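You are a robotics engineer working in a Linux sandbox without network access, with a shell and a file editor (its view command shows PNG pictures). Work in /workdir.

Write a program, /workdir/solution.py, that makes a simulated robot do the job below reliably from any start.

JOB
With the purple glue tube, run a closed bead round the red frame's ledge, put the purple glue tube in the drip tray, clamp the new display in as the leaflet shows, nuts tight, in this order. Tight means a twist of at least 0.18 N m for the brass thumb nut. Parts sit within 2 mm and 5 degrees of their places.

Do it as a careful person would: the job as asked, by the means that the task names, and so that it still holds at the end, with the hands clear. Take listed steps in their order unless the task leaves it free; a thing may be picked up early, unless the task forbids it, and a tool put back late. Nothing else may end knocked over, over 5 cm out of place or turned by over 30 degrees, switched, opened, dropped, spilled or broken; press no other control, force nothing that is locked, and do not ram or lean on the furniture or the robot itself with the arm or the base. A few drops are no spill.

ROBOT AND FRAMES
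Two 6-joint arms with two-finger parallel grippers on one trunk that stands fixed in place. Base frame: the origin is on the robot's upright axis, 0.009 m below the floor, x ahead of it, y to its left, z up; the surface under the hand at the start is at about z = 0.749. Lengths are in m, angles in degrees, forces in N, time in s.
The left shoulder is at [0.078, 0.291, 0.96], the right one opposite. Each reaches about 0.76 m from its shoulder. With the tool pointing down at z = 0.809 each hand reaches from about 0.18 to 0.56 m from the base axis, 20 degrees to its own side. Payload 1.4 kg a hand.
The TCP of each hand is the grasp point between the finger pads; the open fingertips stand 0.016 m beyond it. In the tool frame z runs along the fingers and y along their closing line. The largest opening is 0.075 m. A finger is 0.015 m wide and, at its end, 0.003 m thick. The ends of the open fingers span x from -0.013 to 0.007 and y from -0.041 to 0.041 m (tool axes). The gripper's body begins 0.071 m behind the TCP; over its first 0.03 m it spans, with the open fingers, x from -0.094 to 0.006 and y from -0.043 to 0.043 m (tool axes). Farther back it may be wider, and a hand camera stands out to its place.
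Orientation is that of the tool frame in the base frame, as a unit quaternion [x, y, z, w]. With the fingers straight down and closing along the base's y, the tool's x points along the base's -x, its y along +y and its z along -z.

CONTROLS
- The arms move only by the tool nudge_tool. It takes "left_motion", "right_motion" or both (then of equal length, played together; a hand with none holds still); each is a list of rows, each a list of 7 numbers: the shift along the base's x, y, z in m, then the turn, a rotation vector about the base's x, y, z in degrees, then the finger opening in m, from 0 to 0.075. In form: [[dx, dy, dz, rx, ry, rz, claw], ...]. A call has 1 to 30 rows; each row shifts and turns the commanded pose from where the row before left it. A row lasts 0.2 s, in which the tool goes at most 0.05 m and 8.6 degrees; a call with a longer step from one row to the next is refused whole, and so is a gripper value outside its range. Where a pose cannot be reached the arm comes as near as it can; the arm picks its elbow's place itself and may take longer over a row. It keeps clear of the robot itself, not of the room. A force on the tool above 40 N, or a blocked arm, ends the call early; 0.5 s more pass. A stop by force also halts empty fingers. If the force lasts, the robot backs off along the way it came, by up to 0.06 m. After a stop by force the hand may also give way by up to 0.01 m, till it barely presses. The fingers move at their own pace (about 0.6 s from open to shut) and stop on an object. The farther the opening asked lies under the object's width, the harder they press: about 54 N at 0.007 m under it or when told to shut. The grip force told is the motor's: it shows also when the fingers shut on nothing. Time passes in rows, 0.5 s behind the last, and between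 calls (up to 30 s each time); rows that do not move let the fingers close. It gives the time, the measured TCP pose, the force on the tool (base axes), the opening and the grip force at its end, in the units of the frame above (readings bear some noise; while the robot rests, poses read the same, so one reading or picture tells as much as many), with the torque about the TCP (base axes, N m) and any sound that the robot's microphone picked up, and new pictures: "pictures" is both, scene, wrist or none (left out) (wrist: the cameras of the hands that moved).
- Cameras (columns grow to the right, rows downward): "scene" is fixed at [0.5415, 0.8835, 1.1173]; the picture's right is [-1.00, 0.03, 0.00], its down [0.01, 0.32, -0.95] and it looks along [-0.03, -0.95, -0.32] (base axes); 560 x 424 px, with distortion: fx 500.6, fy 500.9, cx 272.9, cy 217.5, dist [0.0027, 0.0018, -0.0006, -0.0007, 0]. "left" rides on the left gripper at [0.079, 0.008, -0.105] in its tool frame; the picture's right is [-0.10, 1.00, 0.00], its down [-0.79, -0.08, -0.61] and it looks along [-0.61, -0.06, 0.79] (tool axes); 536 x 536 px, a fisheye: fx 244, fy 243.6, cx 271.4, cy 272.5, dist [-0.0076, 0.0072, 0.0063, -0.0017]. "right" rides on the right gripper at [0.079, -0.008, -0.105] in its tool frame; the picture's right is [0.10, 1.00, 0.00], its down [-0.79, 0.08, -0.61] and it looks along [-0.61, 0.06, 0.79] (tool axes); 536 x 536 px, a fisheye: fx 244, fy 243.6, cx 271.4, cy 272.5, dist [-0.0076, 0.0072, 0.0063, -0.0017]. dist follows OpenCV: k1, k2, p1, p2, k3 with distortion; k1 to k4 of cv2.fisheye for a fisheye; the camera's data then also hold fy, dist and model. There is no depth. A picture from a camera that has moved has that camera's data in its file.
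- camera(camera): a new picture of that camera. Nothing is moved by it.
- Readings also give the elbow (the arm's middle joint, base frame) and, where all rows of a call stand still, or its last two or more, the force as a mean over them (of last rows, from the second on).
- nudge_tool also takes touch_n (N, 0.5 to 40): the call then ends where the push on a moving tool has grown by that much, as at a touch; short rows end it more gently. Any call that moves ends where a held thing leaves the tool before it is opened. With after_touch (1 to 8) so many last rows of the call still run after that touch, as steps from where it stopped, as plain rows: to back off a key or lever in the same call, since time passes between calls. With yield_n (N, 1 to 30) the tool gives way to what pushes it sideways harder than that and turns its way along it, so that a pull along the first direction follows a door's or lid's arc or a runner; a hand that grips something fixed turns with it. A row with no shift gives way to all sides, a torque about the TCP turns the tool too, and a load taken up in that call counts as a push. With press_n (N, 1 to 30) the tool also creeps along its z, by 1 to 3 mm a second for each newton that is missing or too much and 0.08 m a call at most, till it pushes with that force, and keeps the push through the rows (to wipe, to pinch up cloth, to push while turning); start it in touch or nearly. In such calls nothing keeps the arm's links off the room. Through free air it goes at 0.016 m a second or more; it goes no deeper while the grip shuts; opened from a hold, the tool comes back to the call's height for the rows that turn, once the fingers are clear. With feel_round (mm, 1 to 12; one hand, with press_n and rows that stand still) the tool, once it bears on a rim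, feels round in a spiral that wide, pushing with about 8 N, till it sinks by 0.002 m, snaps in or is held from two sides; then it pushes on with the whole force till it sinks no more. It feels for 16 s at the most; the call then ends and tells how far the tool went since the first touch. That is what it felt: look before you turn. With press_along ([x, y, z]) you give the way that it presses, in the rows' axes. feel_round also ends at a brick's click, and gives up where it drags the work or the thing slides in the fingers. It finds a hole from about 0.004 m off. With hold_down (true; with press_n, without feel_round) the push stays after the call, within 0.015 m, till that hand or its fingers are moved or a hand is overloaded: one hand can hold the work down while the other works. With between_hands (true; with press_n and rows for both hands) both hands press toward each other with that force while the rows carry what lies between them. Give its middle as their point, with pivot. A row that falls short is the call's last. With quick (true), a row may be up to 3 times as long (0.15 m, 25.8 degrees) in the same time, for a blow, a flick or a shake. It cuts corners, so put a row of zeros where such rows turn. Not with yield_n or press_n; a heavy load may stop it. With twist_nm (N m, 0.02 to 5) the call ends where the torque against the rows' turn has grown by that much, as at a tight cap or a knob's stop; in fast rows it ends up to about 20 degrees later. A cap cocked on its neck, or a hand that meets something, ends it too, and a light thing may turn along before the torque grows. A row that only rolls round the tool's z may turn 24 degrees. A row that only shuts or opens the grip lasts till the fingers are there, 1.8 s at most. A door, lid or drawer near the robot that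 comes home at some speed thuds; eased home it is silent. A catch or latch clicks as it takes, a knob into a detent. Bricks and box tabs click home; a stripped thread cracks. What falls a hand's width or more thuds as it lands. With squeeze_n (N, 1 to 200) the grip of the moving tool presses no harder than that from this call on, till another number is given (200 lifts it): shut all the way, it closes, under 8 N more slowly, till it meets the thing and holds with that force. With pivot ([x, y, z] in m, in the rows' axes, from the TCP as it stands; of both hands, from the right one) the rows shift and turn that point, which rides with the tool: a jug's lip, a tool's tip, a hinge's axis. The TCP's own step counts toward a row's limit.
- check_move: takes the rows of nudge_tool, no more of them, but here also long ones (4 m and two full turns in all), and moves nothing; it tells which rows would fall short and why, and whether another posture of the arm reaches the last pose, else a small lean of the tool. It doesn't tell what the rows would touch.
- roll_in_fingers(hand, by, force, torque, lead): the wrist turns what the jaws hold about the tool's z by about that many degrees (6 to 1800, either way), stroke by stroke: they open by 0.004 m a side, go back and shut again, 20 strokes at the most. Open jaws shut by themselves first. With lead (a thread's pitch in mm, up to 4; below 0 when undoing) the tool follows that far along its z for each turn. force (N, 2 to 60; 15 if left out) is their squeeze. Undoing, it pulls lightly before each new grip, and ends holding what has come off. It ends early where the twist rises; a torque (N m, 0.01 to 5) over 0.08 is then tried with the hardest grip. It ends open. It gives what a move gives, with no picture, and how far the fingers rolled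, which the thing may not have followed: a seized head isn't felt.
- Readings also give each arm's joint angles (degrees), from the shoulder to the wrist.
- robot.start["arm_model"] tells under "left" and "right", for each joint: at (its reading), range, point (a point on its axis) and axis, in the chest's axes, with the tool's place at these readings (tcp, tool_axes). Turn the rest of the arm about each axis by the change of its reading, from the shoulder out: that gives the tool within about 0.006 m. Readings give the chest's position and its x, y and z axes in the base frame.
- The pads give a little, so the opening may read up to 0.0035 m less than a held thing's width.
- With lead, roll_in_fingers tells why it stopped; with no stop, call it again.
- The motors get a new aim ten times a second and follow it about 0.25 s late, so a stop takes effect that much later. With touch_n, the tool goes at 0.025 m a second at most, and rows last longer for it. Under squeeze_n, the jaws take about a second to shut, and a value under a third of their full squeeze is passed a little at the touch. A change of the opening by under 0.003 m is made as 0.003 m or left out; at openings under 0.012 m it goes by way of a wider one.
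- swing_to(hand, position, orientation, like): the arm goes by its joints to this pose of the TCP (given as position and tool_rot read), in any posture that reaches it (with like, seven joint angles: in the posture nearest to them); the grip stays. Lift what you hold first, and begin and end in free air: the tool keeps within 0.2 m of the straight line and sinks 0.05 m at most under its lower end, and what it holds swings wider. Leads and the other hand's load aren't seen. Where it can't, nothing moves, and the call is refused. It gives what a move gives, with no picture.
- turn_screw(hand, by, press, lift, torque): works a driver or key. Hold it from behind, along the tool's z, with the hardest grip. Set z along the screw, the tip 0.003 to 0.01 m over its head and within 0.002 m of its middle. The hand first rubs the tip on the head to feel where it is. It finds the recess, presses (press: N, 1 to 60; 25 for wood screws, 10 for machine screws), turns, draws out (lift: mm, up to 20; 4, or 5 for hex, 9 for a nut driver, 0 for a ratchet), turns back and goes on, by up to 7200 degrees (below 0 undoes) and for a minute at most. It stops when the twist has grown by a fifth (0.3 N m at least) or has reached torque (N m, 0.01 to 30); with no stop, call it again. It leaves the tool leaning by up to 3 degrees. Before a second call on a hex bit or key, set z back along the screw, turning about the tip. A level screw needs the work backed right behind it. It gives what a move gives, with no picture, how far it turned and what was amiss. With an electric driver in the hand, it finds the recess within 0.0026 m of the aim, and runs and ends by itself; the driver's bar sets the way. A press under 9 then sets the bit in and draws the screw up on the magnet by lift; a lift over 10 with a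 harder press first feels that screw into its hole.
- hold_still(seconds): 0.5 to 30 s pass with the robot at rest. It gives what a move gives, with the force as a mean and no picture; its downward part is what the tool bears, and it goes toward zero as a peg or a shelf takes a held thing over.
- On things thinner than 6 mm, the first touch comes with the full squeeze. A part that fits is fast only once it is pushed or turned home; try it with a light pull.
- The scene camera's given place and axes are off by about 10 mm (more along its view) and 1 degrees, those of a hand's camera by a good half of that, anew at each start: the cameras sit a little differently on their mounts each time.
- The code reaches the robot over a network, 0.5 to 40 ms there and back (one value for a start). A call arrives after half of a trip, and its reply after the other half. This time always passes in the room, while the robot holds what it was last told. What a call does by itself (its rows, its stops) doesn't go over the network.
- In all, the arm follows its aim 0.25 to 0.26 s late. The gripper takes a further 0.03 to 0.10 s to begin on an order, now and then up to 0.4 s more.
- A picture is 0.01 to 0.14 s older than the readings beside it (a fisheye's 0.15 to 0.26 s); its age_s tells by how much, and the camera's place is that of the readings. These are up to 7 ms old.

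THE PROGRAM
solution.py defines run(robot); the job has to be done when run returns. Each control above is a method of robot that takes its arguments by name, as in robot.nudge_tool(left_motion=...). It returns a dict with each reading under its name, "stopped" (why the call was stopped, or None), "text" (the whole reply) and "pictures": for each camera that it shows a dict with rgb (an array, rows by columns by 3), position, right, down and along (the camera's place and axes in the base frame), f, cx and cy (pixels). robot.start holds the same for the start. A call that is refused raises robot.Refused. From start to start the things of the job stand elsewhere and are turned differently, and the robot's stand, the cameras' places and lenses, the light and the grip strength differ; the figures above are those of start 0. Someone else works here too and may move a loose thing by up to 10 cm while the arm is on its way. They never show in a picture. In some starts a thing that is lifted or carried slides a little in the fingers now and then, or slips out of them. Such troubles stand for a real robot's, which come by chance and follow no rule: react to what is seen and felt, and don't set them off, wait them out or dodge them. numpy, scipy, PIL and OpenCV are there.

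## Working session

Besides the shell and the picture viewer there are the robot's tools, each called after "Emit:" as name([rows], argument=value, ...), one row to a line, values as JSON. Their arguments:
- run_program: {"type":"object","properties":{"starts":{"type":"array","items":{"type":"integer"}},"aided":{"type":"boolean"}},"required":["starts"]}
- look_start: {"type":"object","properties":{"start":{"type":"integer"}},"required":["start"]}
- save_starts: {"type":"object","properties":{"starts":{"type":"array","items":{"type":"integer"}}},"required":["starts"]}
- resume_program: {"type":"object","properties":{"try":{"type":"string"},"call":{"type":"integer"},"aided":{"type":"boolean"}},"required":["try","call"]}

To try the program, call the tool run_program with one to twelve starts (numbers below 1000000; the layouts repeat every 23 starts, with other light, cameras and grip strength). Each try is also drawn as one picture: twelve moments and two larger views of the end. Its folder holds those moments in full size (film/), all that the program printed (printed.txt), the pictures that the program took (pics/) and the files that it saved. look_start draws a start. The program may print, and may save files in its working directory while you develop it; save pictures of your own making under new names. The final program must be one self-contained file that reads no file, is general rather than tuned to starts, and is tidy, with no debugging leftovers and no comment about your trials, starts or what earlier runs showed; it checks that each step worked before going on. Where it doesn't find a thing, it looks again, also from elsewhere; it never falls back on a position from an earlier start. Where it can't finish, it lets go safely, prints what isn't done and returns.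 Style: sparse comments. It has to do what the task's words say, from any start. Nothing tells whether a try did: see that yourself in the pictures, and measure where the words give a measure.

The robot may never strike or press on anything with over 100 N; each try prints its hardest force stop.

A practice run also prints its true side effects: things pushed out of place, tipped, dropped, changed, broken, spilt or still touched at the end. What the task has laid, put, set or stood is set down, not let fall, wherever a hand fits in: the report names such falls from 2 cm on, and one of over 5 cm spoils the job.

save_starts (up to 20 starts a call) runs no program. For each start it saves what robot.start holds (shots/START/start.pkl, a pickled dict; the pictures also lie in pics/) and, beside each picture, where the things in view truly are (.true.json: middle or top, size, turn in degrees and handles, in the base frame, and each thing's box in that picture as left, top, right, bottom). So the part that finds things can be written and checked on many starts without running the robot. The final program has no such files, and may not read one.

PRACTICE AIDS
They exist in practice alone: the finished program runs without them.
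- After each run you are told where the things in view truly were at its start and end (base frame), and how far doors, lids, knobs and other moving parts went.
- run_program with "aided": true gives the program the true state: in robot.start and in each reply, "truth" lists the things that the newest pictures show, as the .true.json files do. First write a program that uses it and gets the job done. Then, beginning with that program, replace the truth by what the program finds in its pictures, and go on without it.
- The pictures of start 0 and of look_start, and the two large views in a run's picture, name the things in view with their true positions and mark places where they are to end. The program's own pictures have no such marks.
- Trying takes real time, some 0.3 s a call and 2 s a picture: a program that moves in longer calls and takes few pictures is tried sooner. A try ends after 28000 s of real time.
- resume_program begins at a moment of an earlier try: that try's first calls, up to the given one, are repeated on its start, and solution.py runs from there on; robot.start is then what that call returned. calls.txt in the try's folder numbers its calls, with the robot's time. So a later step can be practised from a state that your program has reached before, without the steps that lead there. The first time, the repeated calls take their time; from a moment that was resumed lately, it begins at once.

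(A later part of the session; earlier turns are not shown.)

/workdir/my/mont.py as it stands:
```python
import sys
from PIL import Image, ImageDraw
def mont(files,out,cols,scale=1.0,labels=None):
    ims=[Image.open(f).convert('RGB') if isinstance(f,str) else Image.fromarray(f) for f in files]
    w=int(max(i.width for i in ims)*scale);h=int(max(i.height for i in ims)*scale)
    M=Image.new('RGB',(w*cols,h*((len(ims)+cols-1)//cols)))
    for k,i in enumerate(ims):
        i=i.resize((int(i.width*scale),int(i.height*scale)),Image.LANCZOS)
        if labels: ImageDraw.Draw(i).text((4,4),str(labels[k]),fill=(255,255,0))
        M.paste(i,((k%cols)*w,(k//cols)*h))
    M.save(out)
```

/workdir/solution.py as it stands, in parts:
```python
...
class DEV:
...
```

```bash
cd /workdir; for s in 213 1056; do echo "#### $s"; sed -n '/== step 5/,$p' runs/081_start$s/detail.txt | cut -c1-175; done | grep -v "frame " | head -170
```

```text
#### 213
[68] == step 5 the rubber pad onto the display True 455.1 cpu 45
[68] choose press plate right cost 0.7 q [ 1. 35. 15. 34. -8. 87.] tilt 8 b 0.0 u 0.2 s 0
[69] refit press plate 290 0.96 True d [-0.6 -2.3 -2.2 -0.1  0.1  0. ] at [  59.3 -318.2   -5.6    5.4   -5.4   85.6] col  ERR [-4.2 -1.1 -2.5]
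[70] refit press plate 259 0.93 True d [ 0.6  1.3  0.  -0.3 -0.1 -0. ] at [  59.9 -316.8   -5.6    5.1   -5.3   85.6] col  ERR [-3.7  0.4 -2.5]
[70] votes [0. 0. 0.] ERR [-3.7  0.4 -2.5]
[71] refit press plate 252 0.95 True d [ 0.3  0.4  0.9  0.  -0.1  0. ] at [  60.2 -316.4   -4.7    5.    -5.3   85.6] col  ERR [-3.4  0.8 -1.6]
[71] votes [0. 0. 0.] ERR [-3.4  0.8 -1.6]
[71] clasped 0.0296 10.7
[71] gripped press plate 0.0292 39.5
[71] bring cost 0.2 [ 49.  44. -12.  41.  -9.  39.]
[72] anchor left 512 0.70 [ 0.1 -0.6 -0.8]
[73] WEAK right 290 0.54 [-0.2  0.2  0.2]
[73] measure2 press plate 410 0.86 True d [-0.1  0.  -0.3 -0.4 -0.1 -0. ] at [  -1.     3.3   56.2    0.4    0.5 -179.7] col  ERR [-0.1  0.2 -0.6]
[74] anchor left 441 0.66 [-0.1  0.2  0.3]
[75] WEAK right 305 0.54 [ 0.5 -0.2  0.8]
[75] measure4 press plate 434 0.92 True d [-0.1  0.   0.1 -0.1  0.1 -0. ] at [  0.5   1.4  46.2   0.   -0.4 180. ] col  ERR [-0.5  0.4  0.4]
[76] anchor left 402 0.65 [-0.1  0.4  0.5]
[77] WEAK right 272 0.46 [-0.9  0.2 -1.4]
[77] measure6 press plate 455 0.97 True d [-0.1 -0.   0.2  0.1  0.1  0. ] at [  -1.    -0.    36.9   -0.4   -1.1 -179.9] col  ERR [-0.9  1.2  0.1]
[77] align [ 2.3  0.   1.1  1.  -0.4 -0.3]
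[78] anchor left 378 0.61 [ 0.1 -0.1 -0.2]
[79] WEAK right 286 0.50 [ 0.4 -0.4 -0.8]
[79] measure8 press plate 455 0.97 True d [ 0. -0.  0. -0. -0.  0.] at [   0.1   -0.2   36.8   -0.3   -1.  -180. ] col  ERR [-0.8  1.   0. ]
[79] align [-0.2  0.5  1.2  0.9 -0.3 -0.1]
[80] anchor left 378 0.61 [-0.1  0.2  0.1]
[81] WEAK right 287 0.50 [-0.3  0.1  0.1]
[81] measure8 press plate 448 0.95 True d [ 0. -0.  0.  0.  0.  0.] at [  -0.3    0.2   37.2   -0.3   -1.  -179.9] col  ERR [-0.2  0.4  0.4]
[81] align [ 0.6 -0.5  0.8  0.9 -0.3 -0.2]
[82] anchor left 354 0.59 [-0.2 -0.2  0.9]
[83] WEAK right 301 0.50 [-0.3  0.7  0.4]
[83] measure8 press plate 438 0.94 True d [-0.  -0.1  0.   0.1 -0.   0. ] at [ -0.3   0.9  30.9  -0.2   0.9 180. ] col  ERR [-0.4  1.1  0.1]
[83] thread [-0.3  0.9 -7.1]
[84] anchor left 337 0.65 [ 0.4 -0.2 -0.8]
[85] WEAK right 312 0.53 [-0.2 -0.1  0.8]
[85] measure8 press plate 356 0.77 True d [ 0. -0. -0.  0. -0.  0.] at [  -1.4   -0.1   23.4   -1.3    0.4 -180. ] col  ERR [-0.2  0.8  0.6]
[85] align [ 1.3 -0.6 -1.4 -0.4 -1.2 -0.1]
[86] anchor left 321 0.62 [-0.2 -0.1 -0. ]
[87] WEAK right 308 0.53 [ 1.4 -1.  -0.2]
[87] measure8 press plate 370 0.79 True d [-0. -0.  0.  0.  0.  0.] at [  1.1  -1.2  21.7  -0.1   0.5 179.9] col  ERR [ 0.1 -0.1 -0.1]
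[87] align [-2.2  1.   0.3  0.4  0.1  0.3]
[88] anchor left 331 0.64 [-0.   0.2  0.2]
[89] WEAK right 301 0.52 [-0.1 -0.1  0. ]
[89] measure8 press plate 351 0.75 True d [-0. -0.  0.  0. -0.  0.] at [ -0.7  -1.   22.4   0.9   0.1 180. ] col  ERR [-0.6  0.   0.6]
[89] align [ 0.4  0.7 -0.4  0.  -0.8  0.1]
[90] anchor left 284 0.60 [ 0.2 -0.6 -0.3]
[91] anchor right 330 0.59 [-0.   0.   0.5]
[91] measure8 press plate 381 0.82 True d [ 0.3  0.1 -0.4 -0.5 -0.2 -0.1] at [ -0.1  -0.3  16.2  -0.    0.2 179.9] col  ERR [-0.1 -0.3 -0.6]
[91] thread [ 0.4  0.2 -5.8]
[92] anchor left 271 0.57 [-0.2  0.4  0.4]
[93] anchor right 363 0.58 [ 0.3 -0.1 -2.1]
[93] refit press plate 493 0.85 True d [-0.1 -0.4  0.  -0.  -0.  -0. ] at [ -0.1  -0.4  15.5  -0.    0.1 180. ] col  ERR [-0.1 -0.4 -0.3]
[93] check press plate [ 0.1  0.4  0.   0.   0.  -0. ]
[94] anchor left 740 0.73 [ 0.2 -0.6  1. ]
[95] anchor left 779 0.77 [0.2 0.4 0. ]
[95] centred rubber pad 246 0.68 True d [ 0.2  0.  -0.8  0.   0.   0. ] at [   0.1    0.1    7.8   -0.     0.  -179.7] col [18. 19.] ERR [ 0.1  0.1 -0.2]
[95] centred press plate 439 0.89 True d [-0.2 -0.3  0.  -0.   0.   0.1] at [  -0.2   -0.3   15.6   -0.    -0.  -180. ] col  ERR [-0.2 -0.3 -0.2]
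[95] == step 6 the press plate over the studs True 628.2 cpu 62
#### 1056
[74] == step 5 the rubber pad onto the display True 517.1 cpu 46
[74] choose press plate right cost 0.7 q [ 13.  59. -30.  52.  21. -57.] tilt 20 b 0.0 u 0.0 s 0
[75] refit press plate 269 0.94 True d [-2.1  0.9 -0.6  0.   0.2 -0. ] at [ 124.6 -208.3   -0.6    7.3    3.8  101.5] col  ERR [ 0.3  0.5 -2.6]
[76] refit press plate 263 0.90 True d [ 5.3 -3.   2.8  0.7 -0.3 -0.3] at [ 130.  -211.1    2.2    7.5    3.   101.2] col  ERR [ 5.6 -2.5  0.3]
[76] votes [0. 0. 0.] ERR [ 5.6 -2.5  0.3]
[77] refit press plate 264 0.95 True d [ 0.5 -0.8  0.7 -0.  -0.1 -0.1] at [ 130.5 -211.9    2.9    7.4    2.9  101.1] col  ERR [ 6.1 -3.3  1. ]
[77] votes [0. 0. 0.] ERR [ 6.1 -3.3  1. ]
[77] clasped 0.0290 6.0
[77] gripped press plate 0.0288 32.9
[77] bring cost 0.1 [ 48.  52. -25.  55. -19.  77.]
[78] anchor left 547 0.77 [-0.  -0.7  0.1]
[79] anchor right 393 0.63 [ 0.5 -0.8 -0.1]
[79] measure2 press plate 413 0.87 True d [ 0.2 -0.2 -0.7 -0.1  0.3 -0.1] at [ 1.7  2.  57.7  0.3  0.1 -0. ] col  ERR [ 0.7 -0.1 -0.1]
[80] anchor left 443 0.76 [-0.1  0.4 -0.1]
[81] anchor right 337 0.59 [ 0.5 -0.9 -0.8]
[81] measure4 press plate 438 0.93 True d [-0.1 -0.   0.1  0.   0.   0. ] at [-2.3 -2.3 36.5 -0.2  0.6 -0. ] col  ERR [-0.1 -0.3 -0.3]
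[82] anchor left 425 0.75 [-0.2  0.4  0.2]
[83] anchor right 349 0.60 [-0.1  0.1 -1. ]
[83] measure6 press plate 426 0.90 True d [-0.1 -0.   0.1  0.   0.   0. ] at [-0.3 -0.3 36.6  0.1  0.1 -0. ] col  ERR [-0.2 -0.3 -0.2]
[83] align [ 0.6  0.6  1.4 -0.2 -0.2  0. ]
[84] anchor left 410 0.72 [ 0.  -0.6  0.3]
[85] anchor right 312 0.55 [0.4 0.3 1. ]
[85] measure8 press plate 427 0.91 True d [-0. -0.  0.  0.  0. -0.] at [ 0.2  0.4 38.9  0.4 -0.1  0. ] col  ERR [0.2 0.3 0.1]
[85] align [-0.5 -0.8 -0.9 -0.5  0.1 -0. ]
[86] anchor left 451 0.79 [-0.1  0.3  0.4]
[87] anchor right 331 0.58 [-0.6  0.1 -0.9]
[87] measure8 press plate 426 0.90 True d [-0.1  0.   0.1  0.   0.   0. ] at [-0.8 -0.3 37.6  0.1  0.2 -0. ] col  ERR [ 0.3 -0.4 -0.2]
[87] align [ 1.7  0.7  0.4 -0.1 -0.3  0. ]
[88] anchor left 439 0.76 [ 0.1  0.  -0.5]
[89] anchor right 365 0.63 [-0.2 -0.1  0.2]
[89] measure8 press plate 432 0.92 True d [-0.   0.   0.1  0.   0.   0. ] at [-0.5 -0.4 37.8 -0.   0.1 -0. ] col  ERR [-0.4 -0.4  0. ]
[89] align [ 1.1  0.8  0.2  0.  -0.1  0. ]
[90] anchor left 381 0.71 [ 0.1  0.2 -0.1]
[91] anchor right 338 0.60 [ 1.  -0.1  0.2]
[91] measure8 press plate 400 0.85 True d [ 0.1 -0.  -0.1 -0.  -0.   0. ] at [ 0.5  0.3 31.   0.1  0.4  0. ] col  ERR [0.6 0.2 0.2]
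[91] thread [ 0.5  0.2 -7. ]
[91] Setback: test.
[91] choose press plate right cost 0.9 q [ 18.  57. -28.  51. -18.  64.] tilt 20 b 0.0 u 0.1 s 0
[92] refit press plate 262 0.86 True d [ 0.1  1.1 -3.5 -0.6  0.6 -0.2] at [ 132.1 -211.2    3.     7.2    3.5  100.8] col  ERR [ 3.8 -1.3  2. ]
[93] refit press plate 275 0.92 True d [ 1.3 -0.1 -1.  -0.6 -0.1 -0.2] at [ 133.3 -211.2    1.9    6.7    3.9  100.6] col  ERR [ 5.  -1.2  1. ]
[93] votes [0. 0. 0.] ERR [ 5.  -1.2  1. ]
[94] refit press plate 271 0.94 True d [-0.6  0.3  0.4  0.1  0.1  0.1] at [ 132.7 -210.9    2.3    6.8    3.9  100.7] col  ERR [ 4.4 -1.   1.4]
[94] votes [0. 0. 0.] ERR [ 4.4 -1.   1.4]
[94] STRAY right 150 [3.3 3.3 3.5 3.6 1.3 7. ]
[94] STRAY right 151 [3.3 3.3 3.5 3.6 1.3 7.  6.1]
[94] clasped 0.0290 7.1
[94] gripped press plate 0.0288 33.3
[94] bring cost 0.1 [47. 39. -1. 23. -5. 15.]
[95] anchor left 575 0.78 [0.6 0.5 0.7]
[96] anchor right 367 0.72 [0.2 0.3 0. ]
[96] measure2 press plate 412 0.86 True d [ 0.   0.3 -0.2 -0.1 -0.1 -0.1] at [ -1.3  -0.4  54.6  -0.    0.4 179.8] col  ERR [-0.3 -0.4 -0.2]
[97] anchor left 476 0.74 [-0.2  0.1 -0. ]
[98] anchor right 335 0.66 [ 0.3 -1.   0.2]
[98] measure4 press plate 413 0.87 True d [ 0.1  0.1 -0.1 -0.  -0.  -0. ] at [  0.8  -0.8  46.1   0.3  -0.1 179.8] col  ERR [-0.1  0.2 -0.7]
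[99] anchor left 416 0.71 [0.1 0.2 0.1]
[100] anchor right 367 0.64 [-0.6  0.4 -1. ]
[100] measure6 press plate 421 0.88 True d [ 0.  0.  0. -0. -0.  0.] at [  -0.4    0.2   37.4   -1.    -0.3 -179.9] col  ERR [-0.2  0.2 -0.4]
[100] align [ 0.9 -0.4  0.6  0.2 -0.9 -0.2]
[101] anchor left 411 0.74 [-0.  -0.3  0.1]
[102] anchor right 361 0.63 [0.1 0.1 0.2]
[102] measure8 press plate 418 0.88 True d [ 0.  0. -0. -0. -0. -0.] at [   0.3    0.8   30.8   -0.8    0.2 -179.9] col  ERR [ 0.4 -0.3  0. ]
[102] thread [ 0.3  0.8 -7.2]
[103] anchor left 326 0.72 [-0.2 -0.4 -0.2]
[104] anchor right 298 0.57 [-0.3 -0.1 -0.4]
[104] measure8 press plate 374 0.79 True d [ 0.1  0.1 -0.1 -0.  -0.  -0. ] at [ -0.4  -0.7  21.1   0.8   0.3 179.9] col  ERR [-0.2  0.3 -0.7]
[104] align [-0.1  0.3  0.9  0.2 -0.8  0.4]
[105] anchor left 268 0.63 [ 0.3 -0.1  0. ]
[106] WEAK right 295 0.55 [ 0.2 -0.   0.2]
[106] measure8 press plate 390 0.82 True d [ 0.  0. -0.  0. -0. -0.] at [   0.5   -0.    15.8   -0.2    0.3 -180. ] col  ERR [ 0.6 -0.1 -0. ]
[106] thread [ 1.   0.5 -6.2]
[107] anchor left 292 0.68 [-0.1  0.2  0.1]
[108] anchor right 353 0.62 [ 0.2 -0.2 -0.5]
[108] refit press plate 524 0.88 True d [ 0.7 -0.5 -0.3 -0.1 -0.   0.1] at [   0.7   -0.5   15.2    0.    -0.1 -179.9] col  ERR [ 0.7 -0.5 -0.6]
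[108] check press plate [-0.7  0.5 -0.3  0.1  0.   0.1]
[109] anchor left 716 0.73 [ 0.1 -1.2  0.3]
[110] anchor left 614 0.71 [-0.9  1.2 -0.1]
[110] centred rubber pad 222 0.63 True d [ 0.3 -0.1 -0.3  0.  -0.  -0.1] at [ 0.3 -0.1  7.3  0.  -0.   0.1] col [27. 28.] ERR [ 0.3 -0.1 -0.7]
[110] centred press plate 334 0.76 True d [ 0.7 -0.3  0.1  0.   0.   0. ] at [   0.7   -0.3   15.3   -0.1    0.  -179.9] col  ERR [ 0.7 -0.3 -0.5]
[110] == step 6 the press plate over the studs True 817.3 cpu 65
```

```bash
cd /workdir && cat my/fv.py; head -c 600 runs/079_start207/calls.txt; wc -l runs/079_start207/calls.txt; grep -n -i "stop\|left the" runs/079_start207/calls.txt | head; ls runs/079_start207/pics | tail -3; tail -3 runs/079_start207/calls.txt | cut -c1-300
```

```text
# fv.py RUN t0 t1 step cols scale : montage of a final-build run's pictures between two times
import sys,glob,os
sys.path.insert(0,'/workdir/my')
from mont import mont
run=f'/workdir/runs/{sys.argv[1]}';t0,t1=map(float,sys.argv[2:4]);step=int(sys.argv[4]);cols=int(sys.argv[5]);scale=float(sys.argv[6])
cams=[l.split() for l in open(run+'/calls.txt') if l.split()[-1]=='camera']
pics=sorted((f for f in glob.glob(run+'/pics/*.png') if not os.path.basename(f).startswith('000_')),key=lambda f:int(os.path.basename(f).split('_')[0]))
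assert len(cams)==len(pics),(len(cams),len(pics))
sel=[(c,p) for c,p in zip(cams,pics) if t0<=float(c[1])<=t1 and (len(sys.argv)<8 or sys.argv[7] in p)][::step]
print(len(sel))
mont([p for c,p in sel],'/workdir/my/m0.png',cols,scale,[f'{c[0]} {c[1]} {os.path.basename(p)[:-4]}' for c,p in sel])
1 5.3 s nudge_tool
2 8.8 s nudge_tool
3 10.6 s nudge_tool
4 11.7 s hold_still
5 11.7 s camera
6 14.3 s nudge_tool
7 15.3 s hold_still
8 15.3 s camera
9 17.9 s nudge_tool
10 19.0 s hold_still
11 19.0 s camera
12 21.6 s nudge_tool
13 22.6 s hold_still
14 23.7 s hold_still
15 23.7 s camera
16 26.3 s nudge_tool
17 27.3 s hold_still
18 27.4 s camera
19 29.8 s nudge_tool
20 30.8 s hold_still
21 30.9 s camera
22 35.8 s nudge_tool
23 36.8 s hold_still
24 36.9 s camera
25 41.1 s nudge_tool
26 42.1 s hold_still
27 42.1 s camera
28 44.3 s nudge_tool
29 45.4 s hold_still
30 45.4 s camera
31 50.8 s nudge_t2227 runs/079_start207/calls.txt
994_right.png
996_left.json
996_left.png
2225 3203.8 s hold_still
2226 3203.8 s camera
2227 3222.2 s nudge_tool
```

```bash
cd /workdir && python my/fv.py 079_start207 1350 2400 5 8 0.36
```

```text
18
```

View /workdir/my/m0.png

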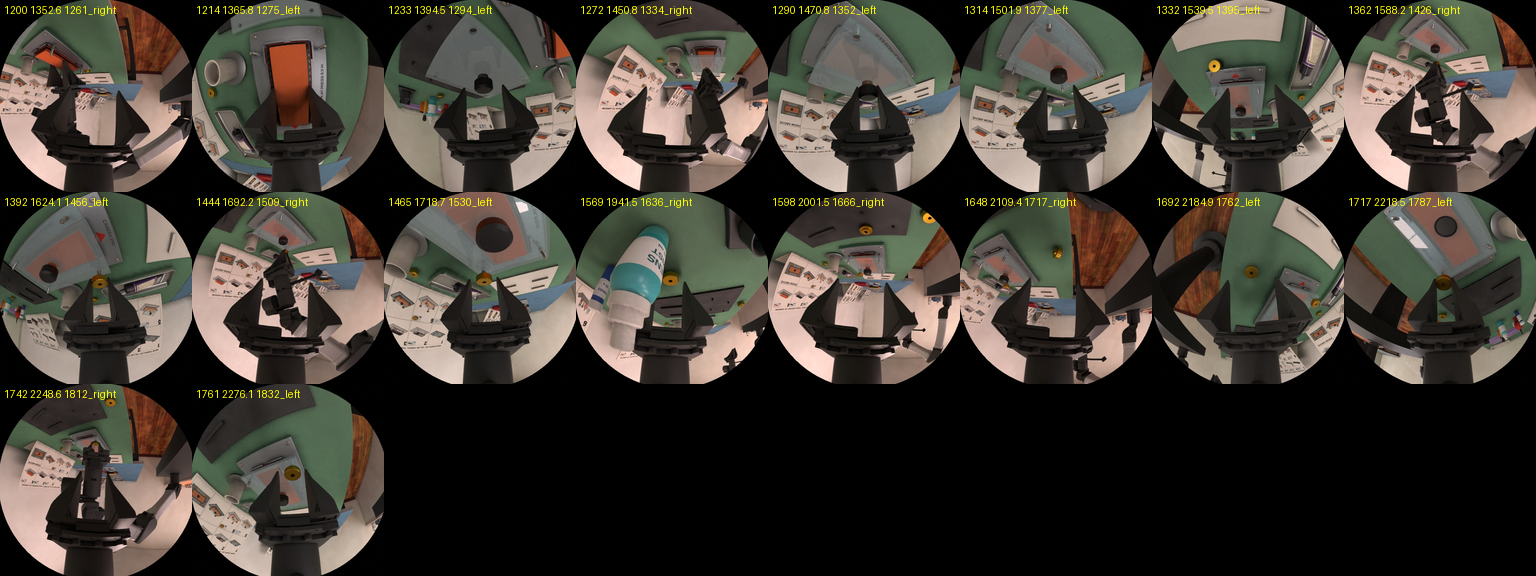

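```bash
cd /workdir && python my/fv.py 079_start207 2400 2900 1 9 0.36
```

```text
42
```

View /workdir/my/m0.png

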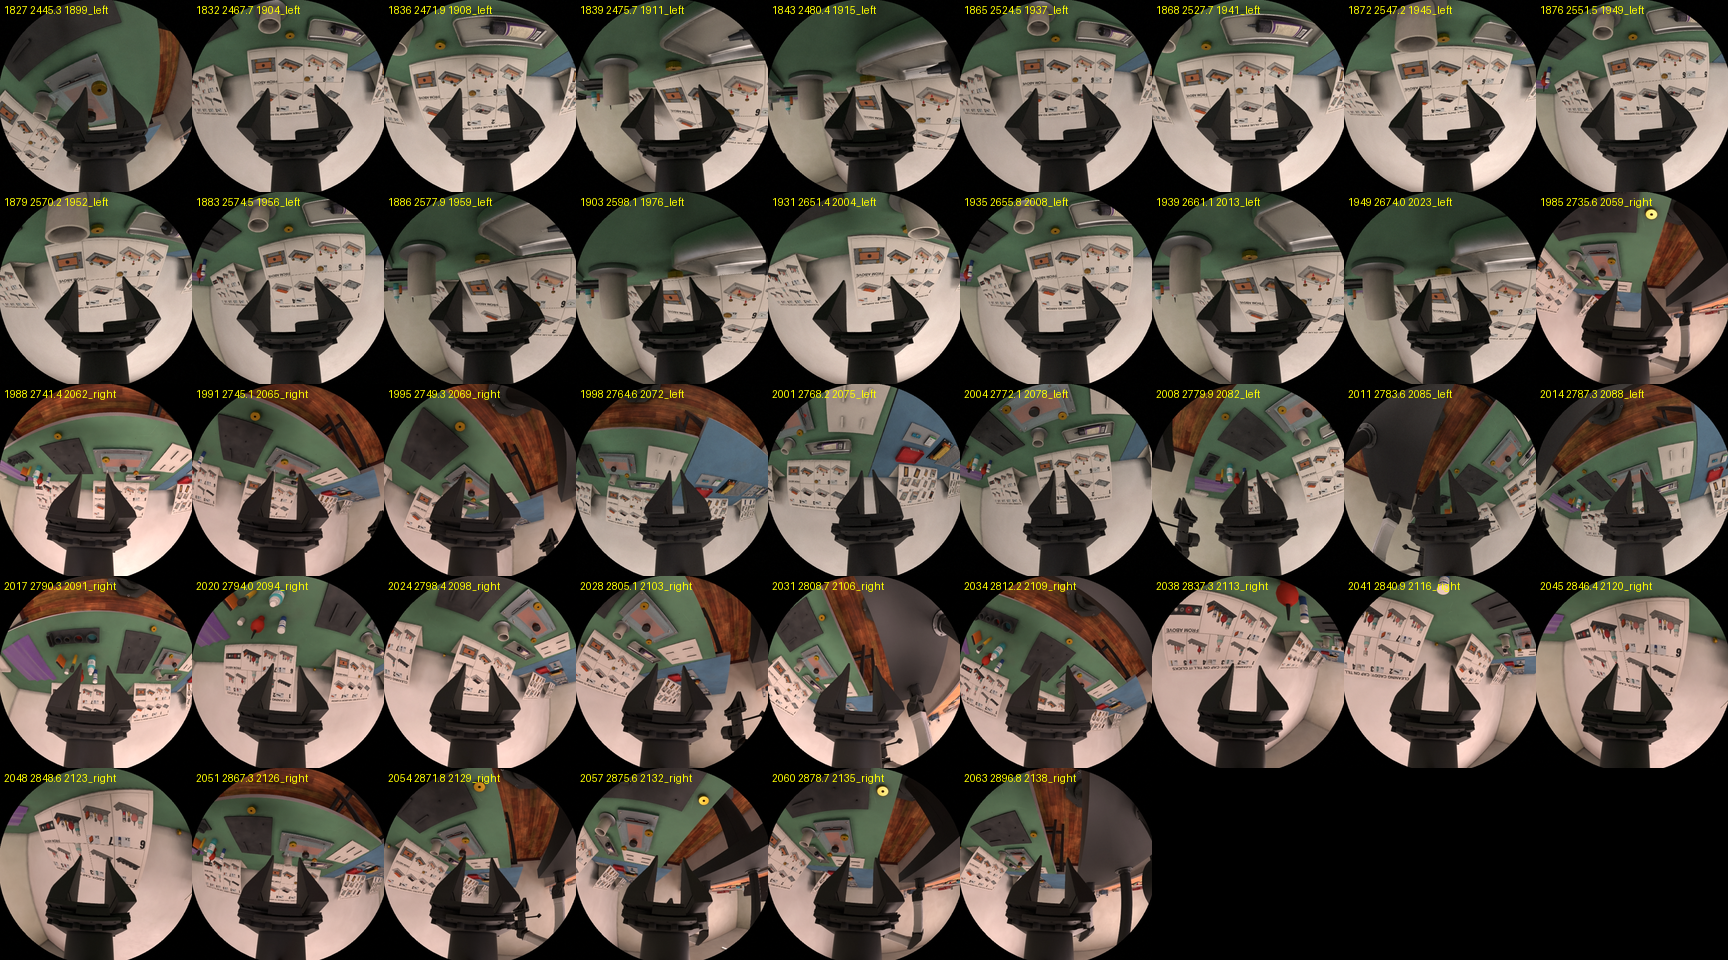

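```bash
cd /workdir && python my/final.py && cp solution.py old/solution_082.py && diff old/solution_079.py solution.py; grep -c "DEV" solution.py
```

```text
unused []
 in showing {'T'}
lines 2412 longest 150 False
1509c1509
<         for _, q, T in sorted(options, key=first):
---
>         for slack, (_, q, T) in itertools.product((0, 0.01), sorted(options, key=first)):
1511,1512c1511,1512
<             if (apart(balls(arm, q), busy) > 0.05 and self.leeway(arm, q, bulk).min() > 0.025 and cdist(sight, screen).min() > 0.014
<                     and apart(np.c_[sight, np.zeros(len(sight))], balls(other, other.q)[:11]) > 0.01
---
>             if (apart(balls(arm, q), busy) > 0.05 - slack and self.leeway(arm, q, bulk).min() > 0.025 - slack
>                     and cdist(sight, screen).min() > 0.014 and apart(np.c_[sight, np.zeros(len(sight))], balls(other, other.q)[:11]) > 0.01
1515c1515
<                 if route[0] >= 0:
---
>                 if route[0] >= -slack:
1847a1848,1850
>         if thing is self.plate:
>             # Through the plate, the press shows best at a slant from the robot's side.
>             cost += 12 * max(0, 0.11 + self.press.pose[:3, 0] @ T[:3, :3] @ arm.mount[:3, 3])
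1949c1952
<         self.pressure, self.laps = 25, 0
---
>         self.pressure, self.laps, self.fumbles = 25, 0, 0
2193a2197,2202
>     def regrip(self, thing):
>         """Set a thing down, to take it up in another way."""
>         self.rise(thing.hand, 0.04)
>         self.put_back(thing.hand)
>         thing.tried.append(thing.pose @ inv(thing.hold))
> 
2194a2204,2206
>         self.fumbles = self.fumbles + 1 if self.plate.in_hand else 0
>         if self.fumbles % 4 == 3:
>             self.regrip(self.plate)
2213c2225,2227
<         views = self.overview(min(self.arms, key=lambda arm: norm(arm.chain.foot - middle)))
---
>         arm = min(self.arms, key=lambda arm: norm(arm.chain.foot - middle))
>         self.park(self.other(arm))
>         views = self.overview(arm)
0
```

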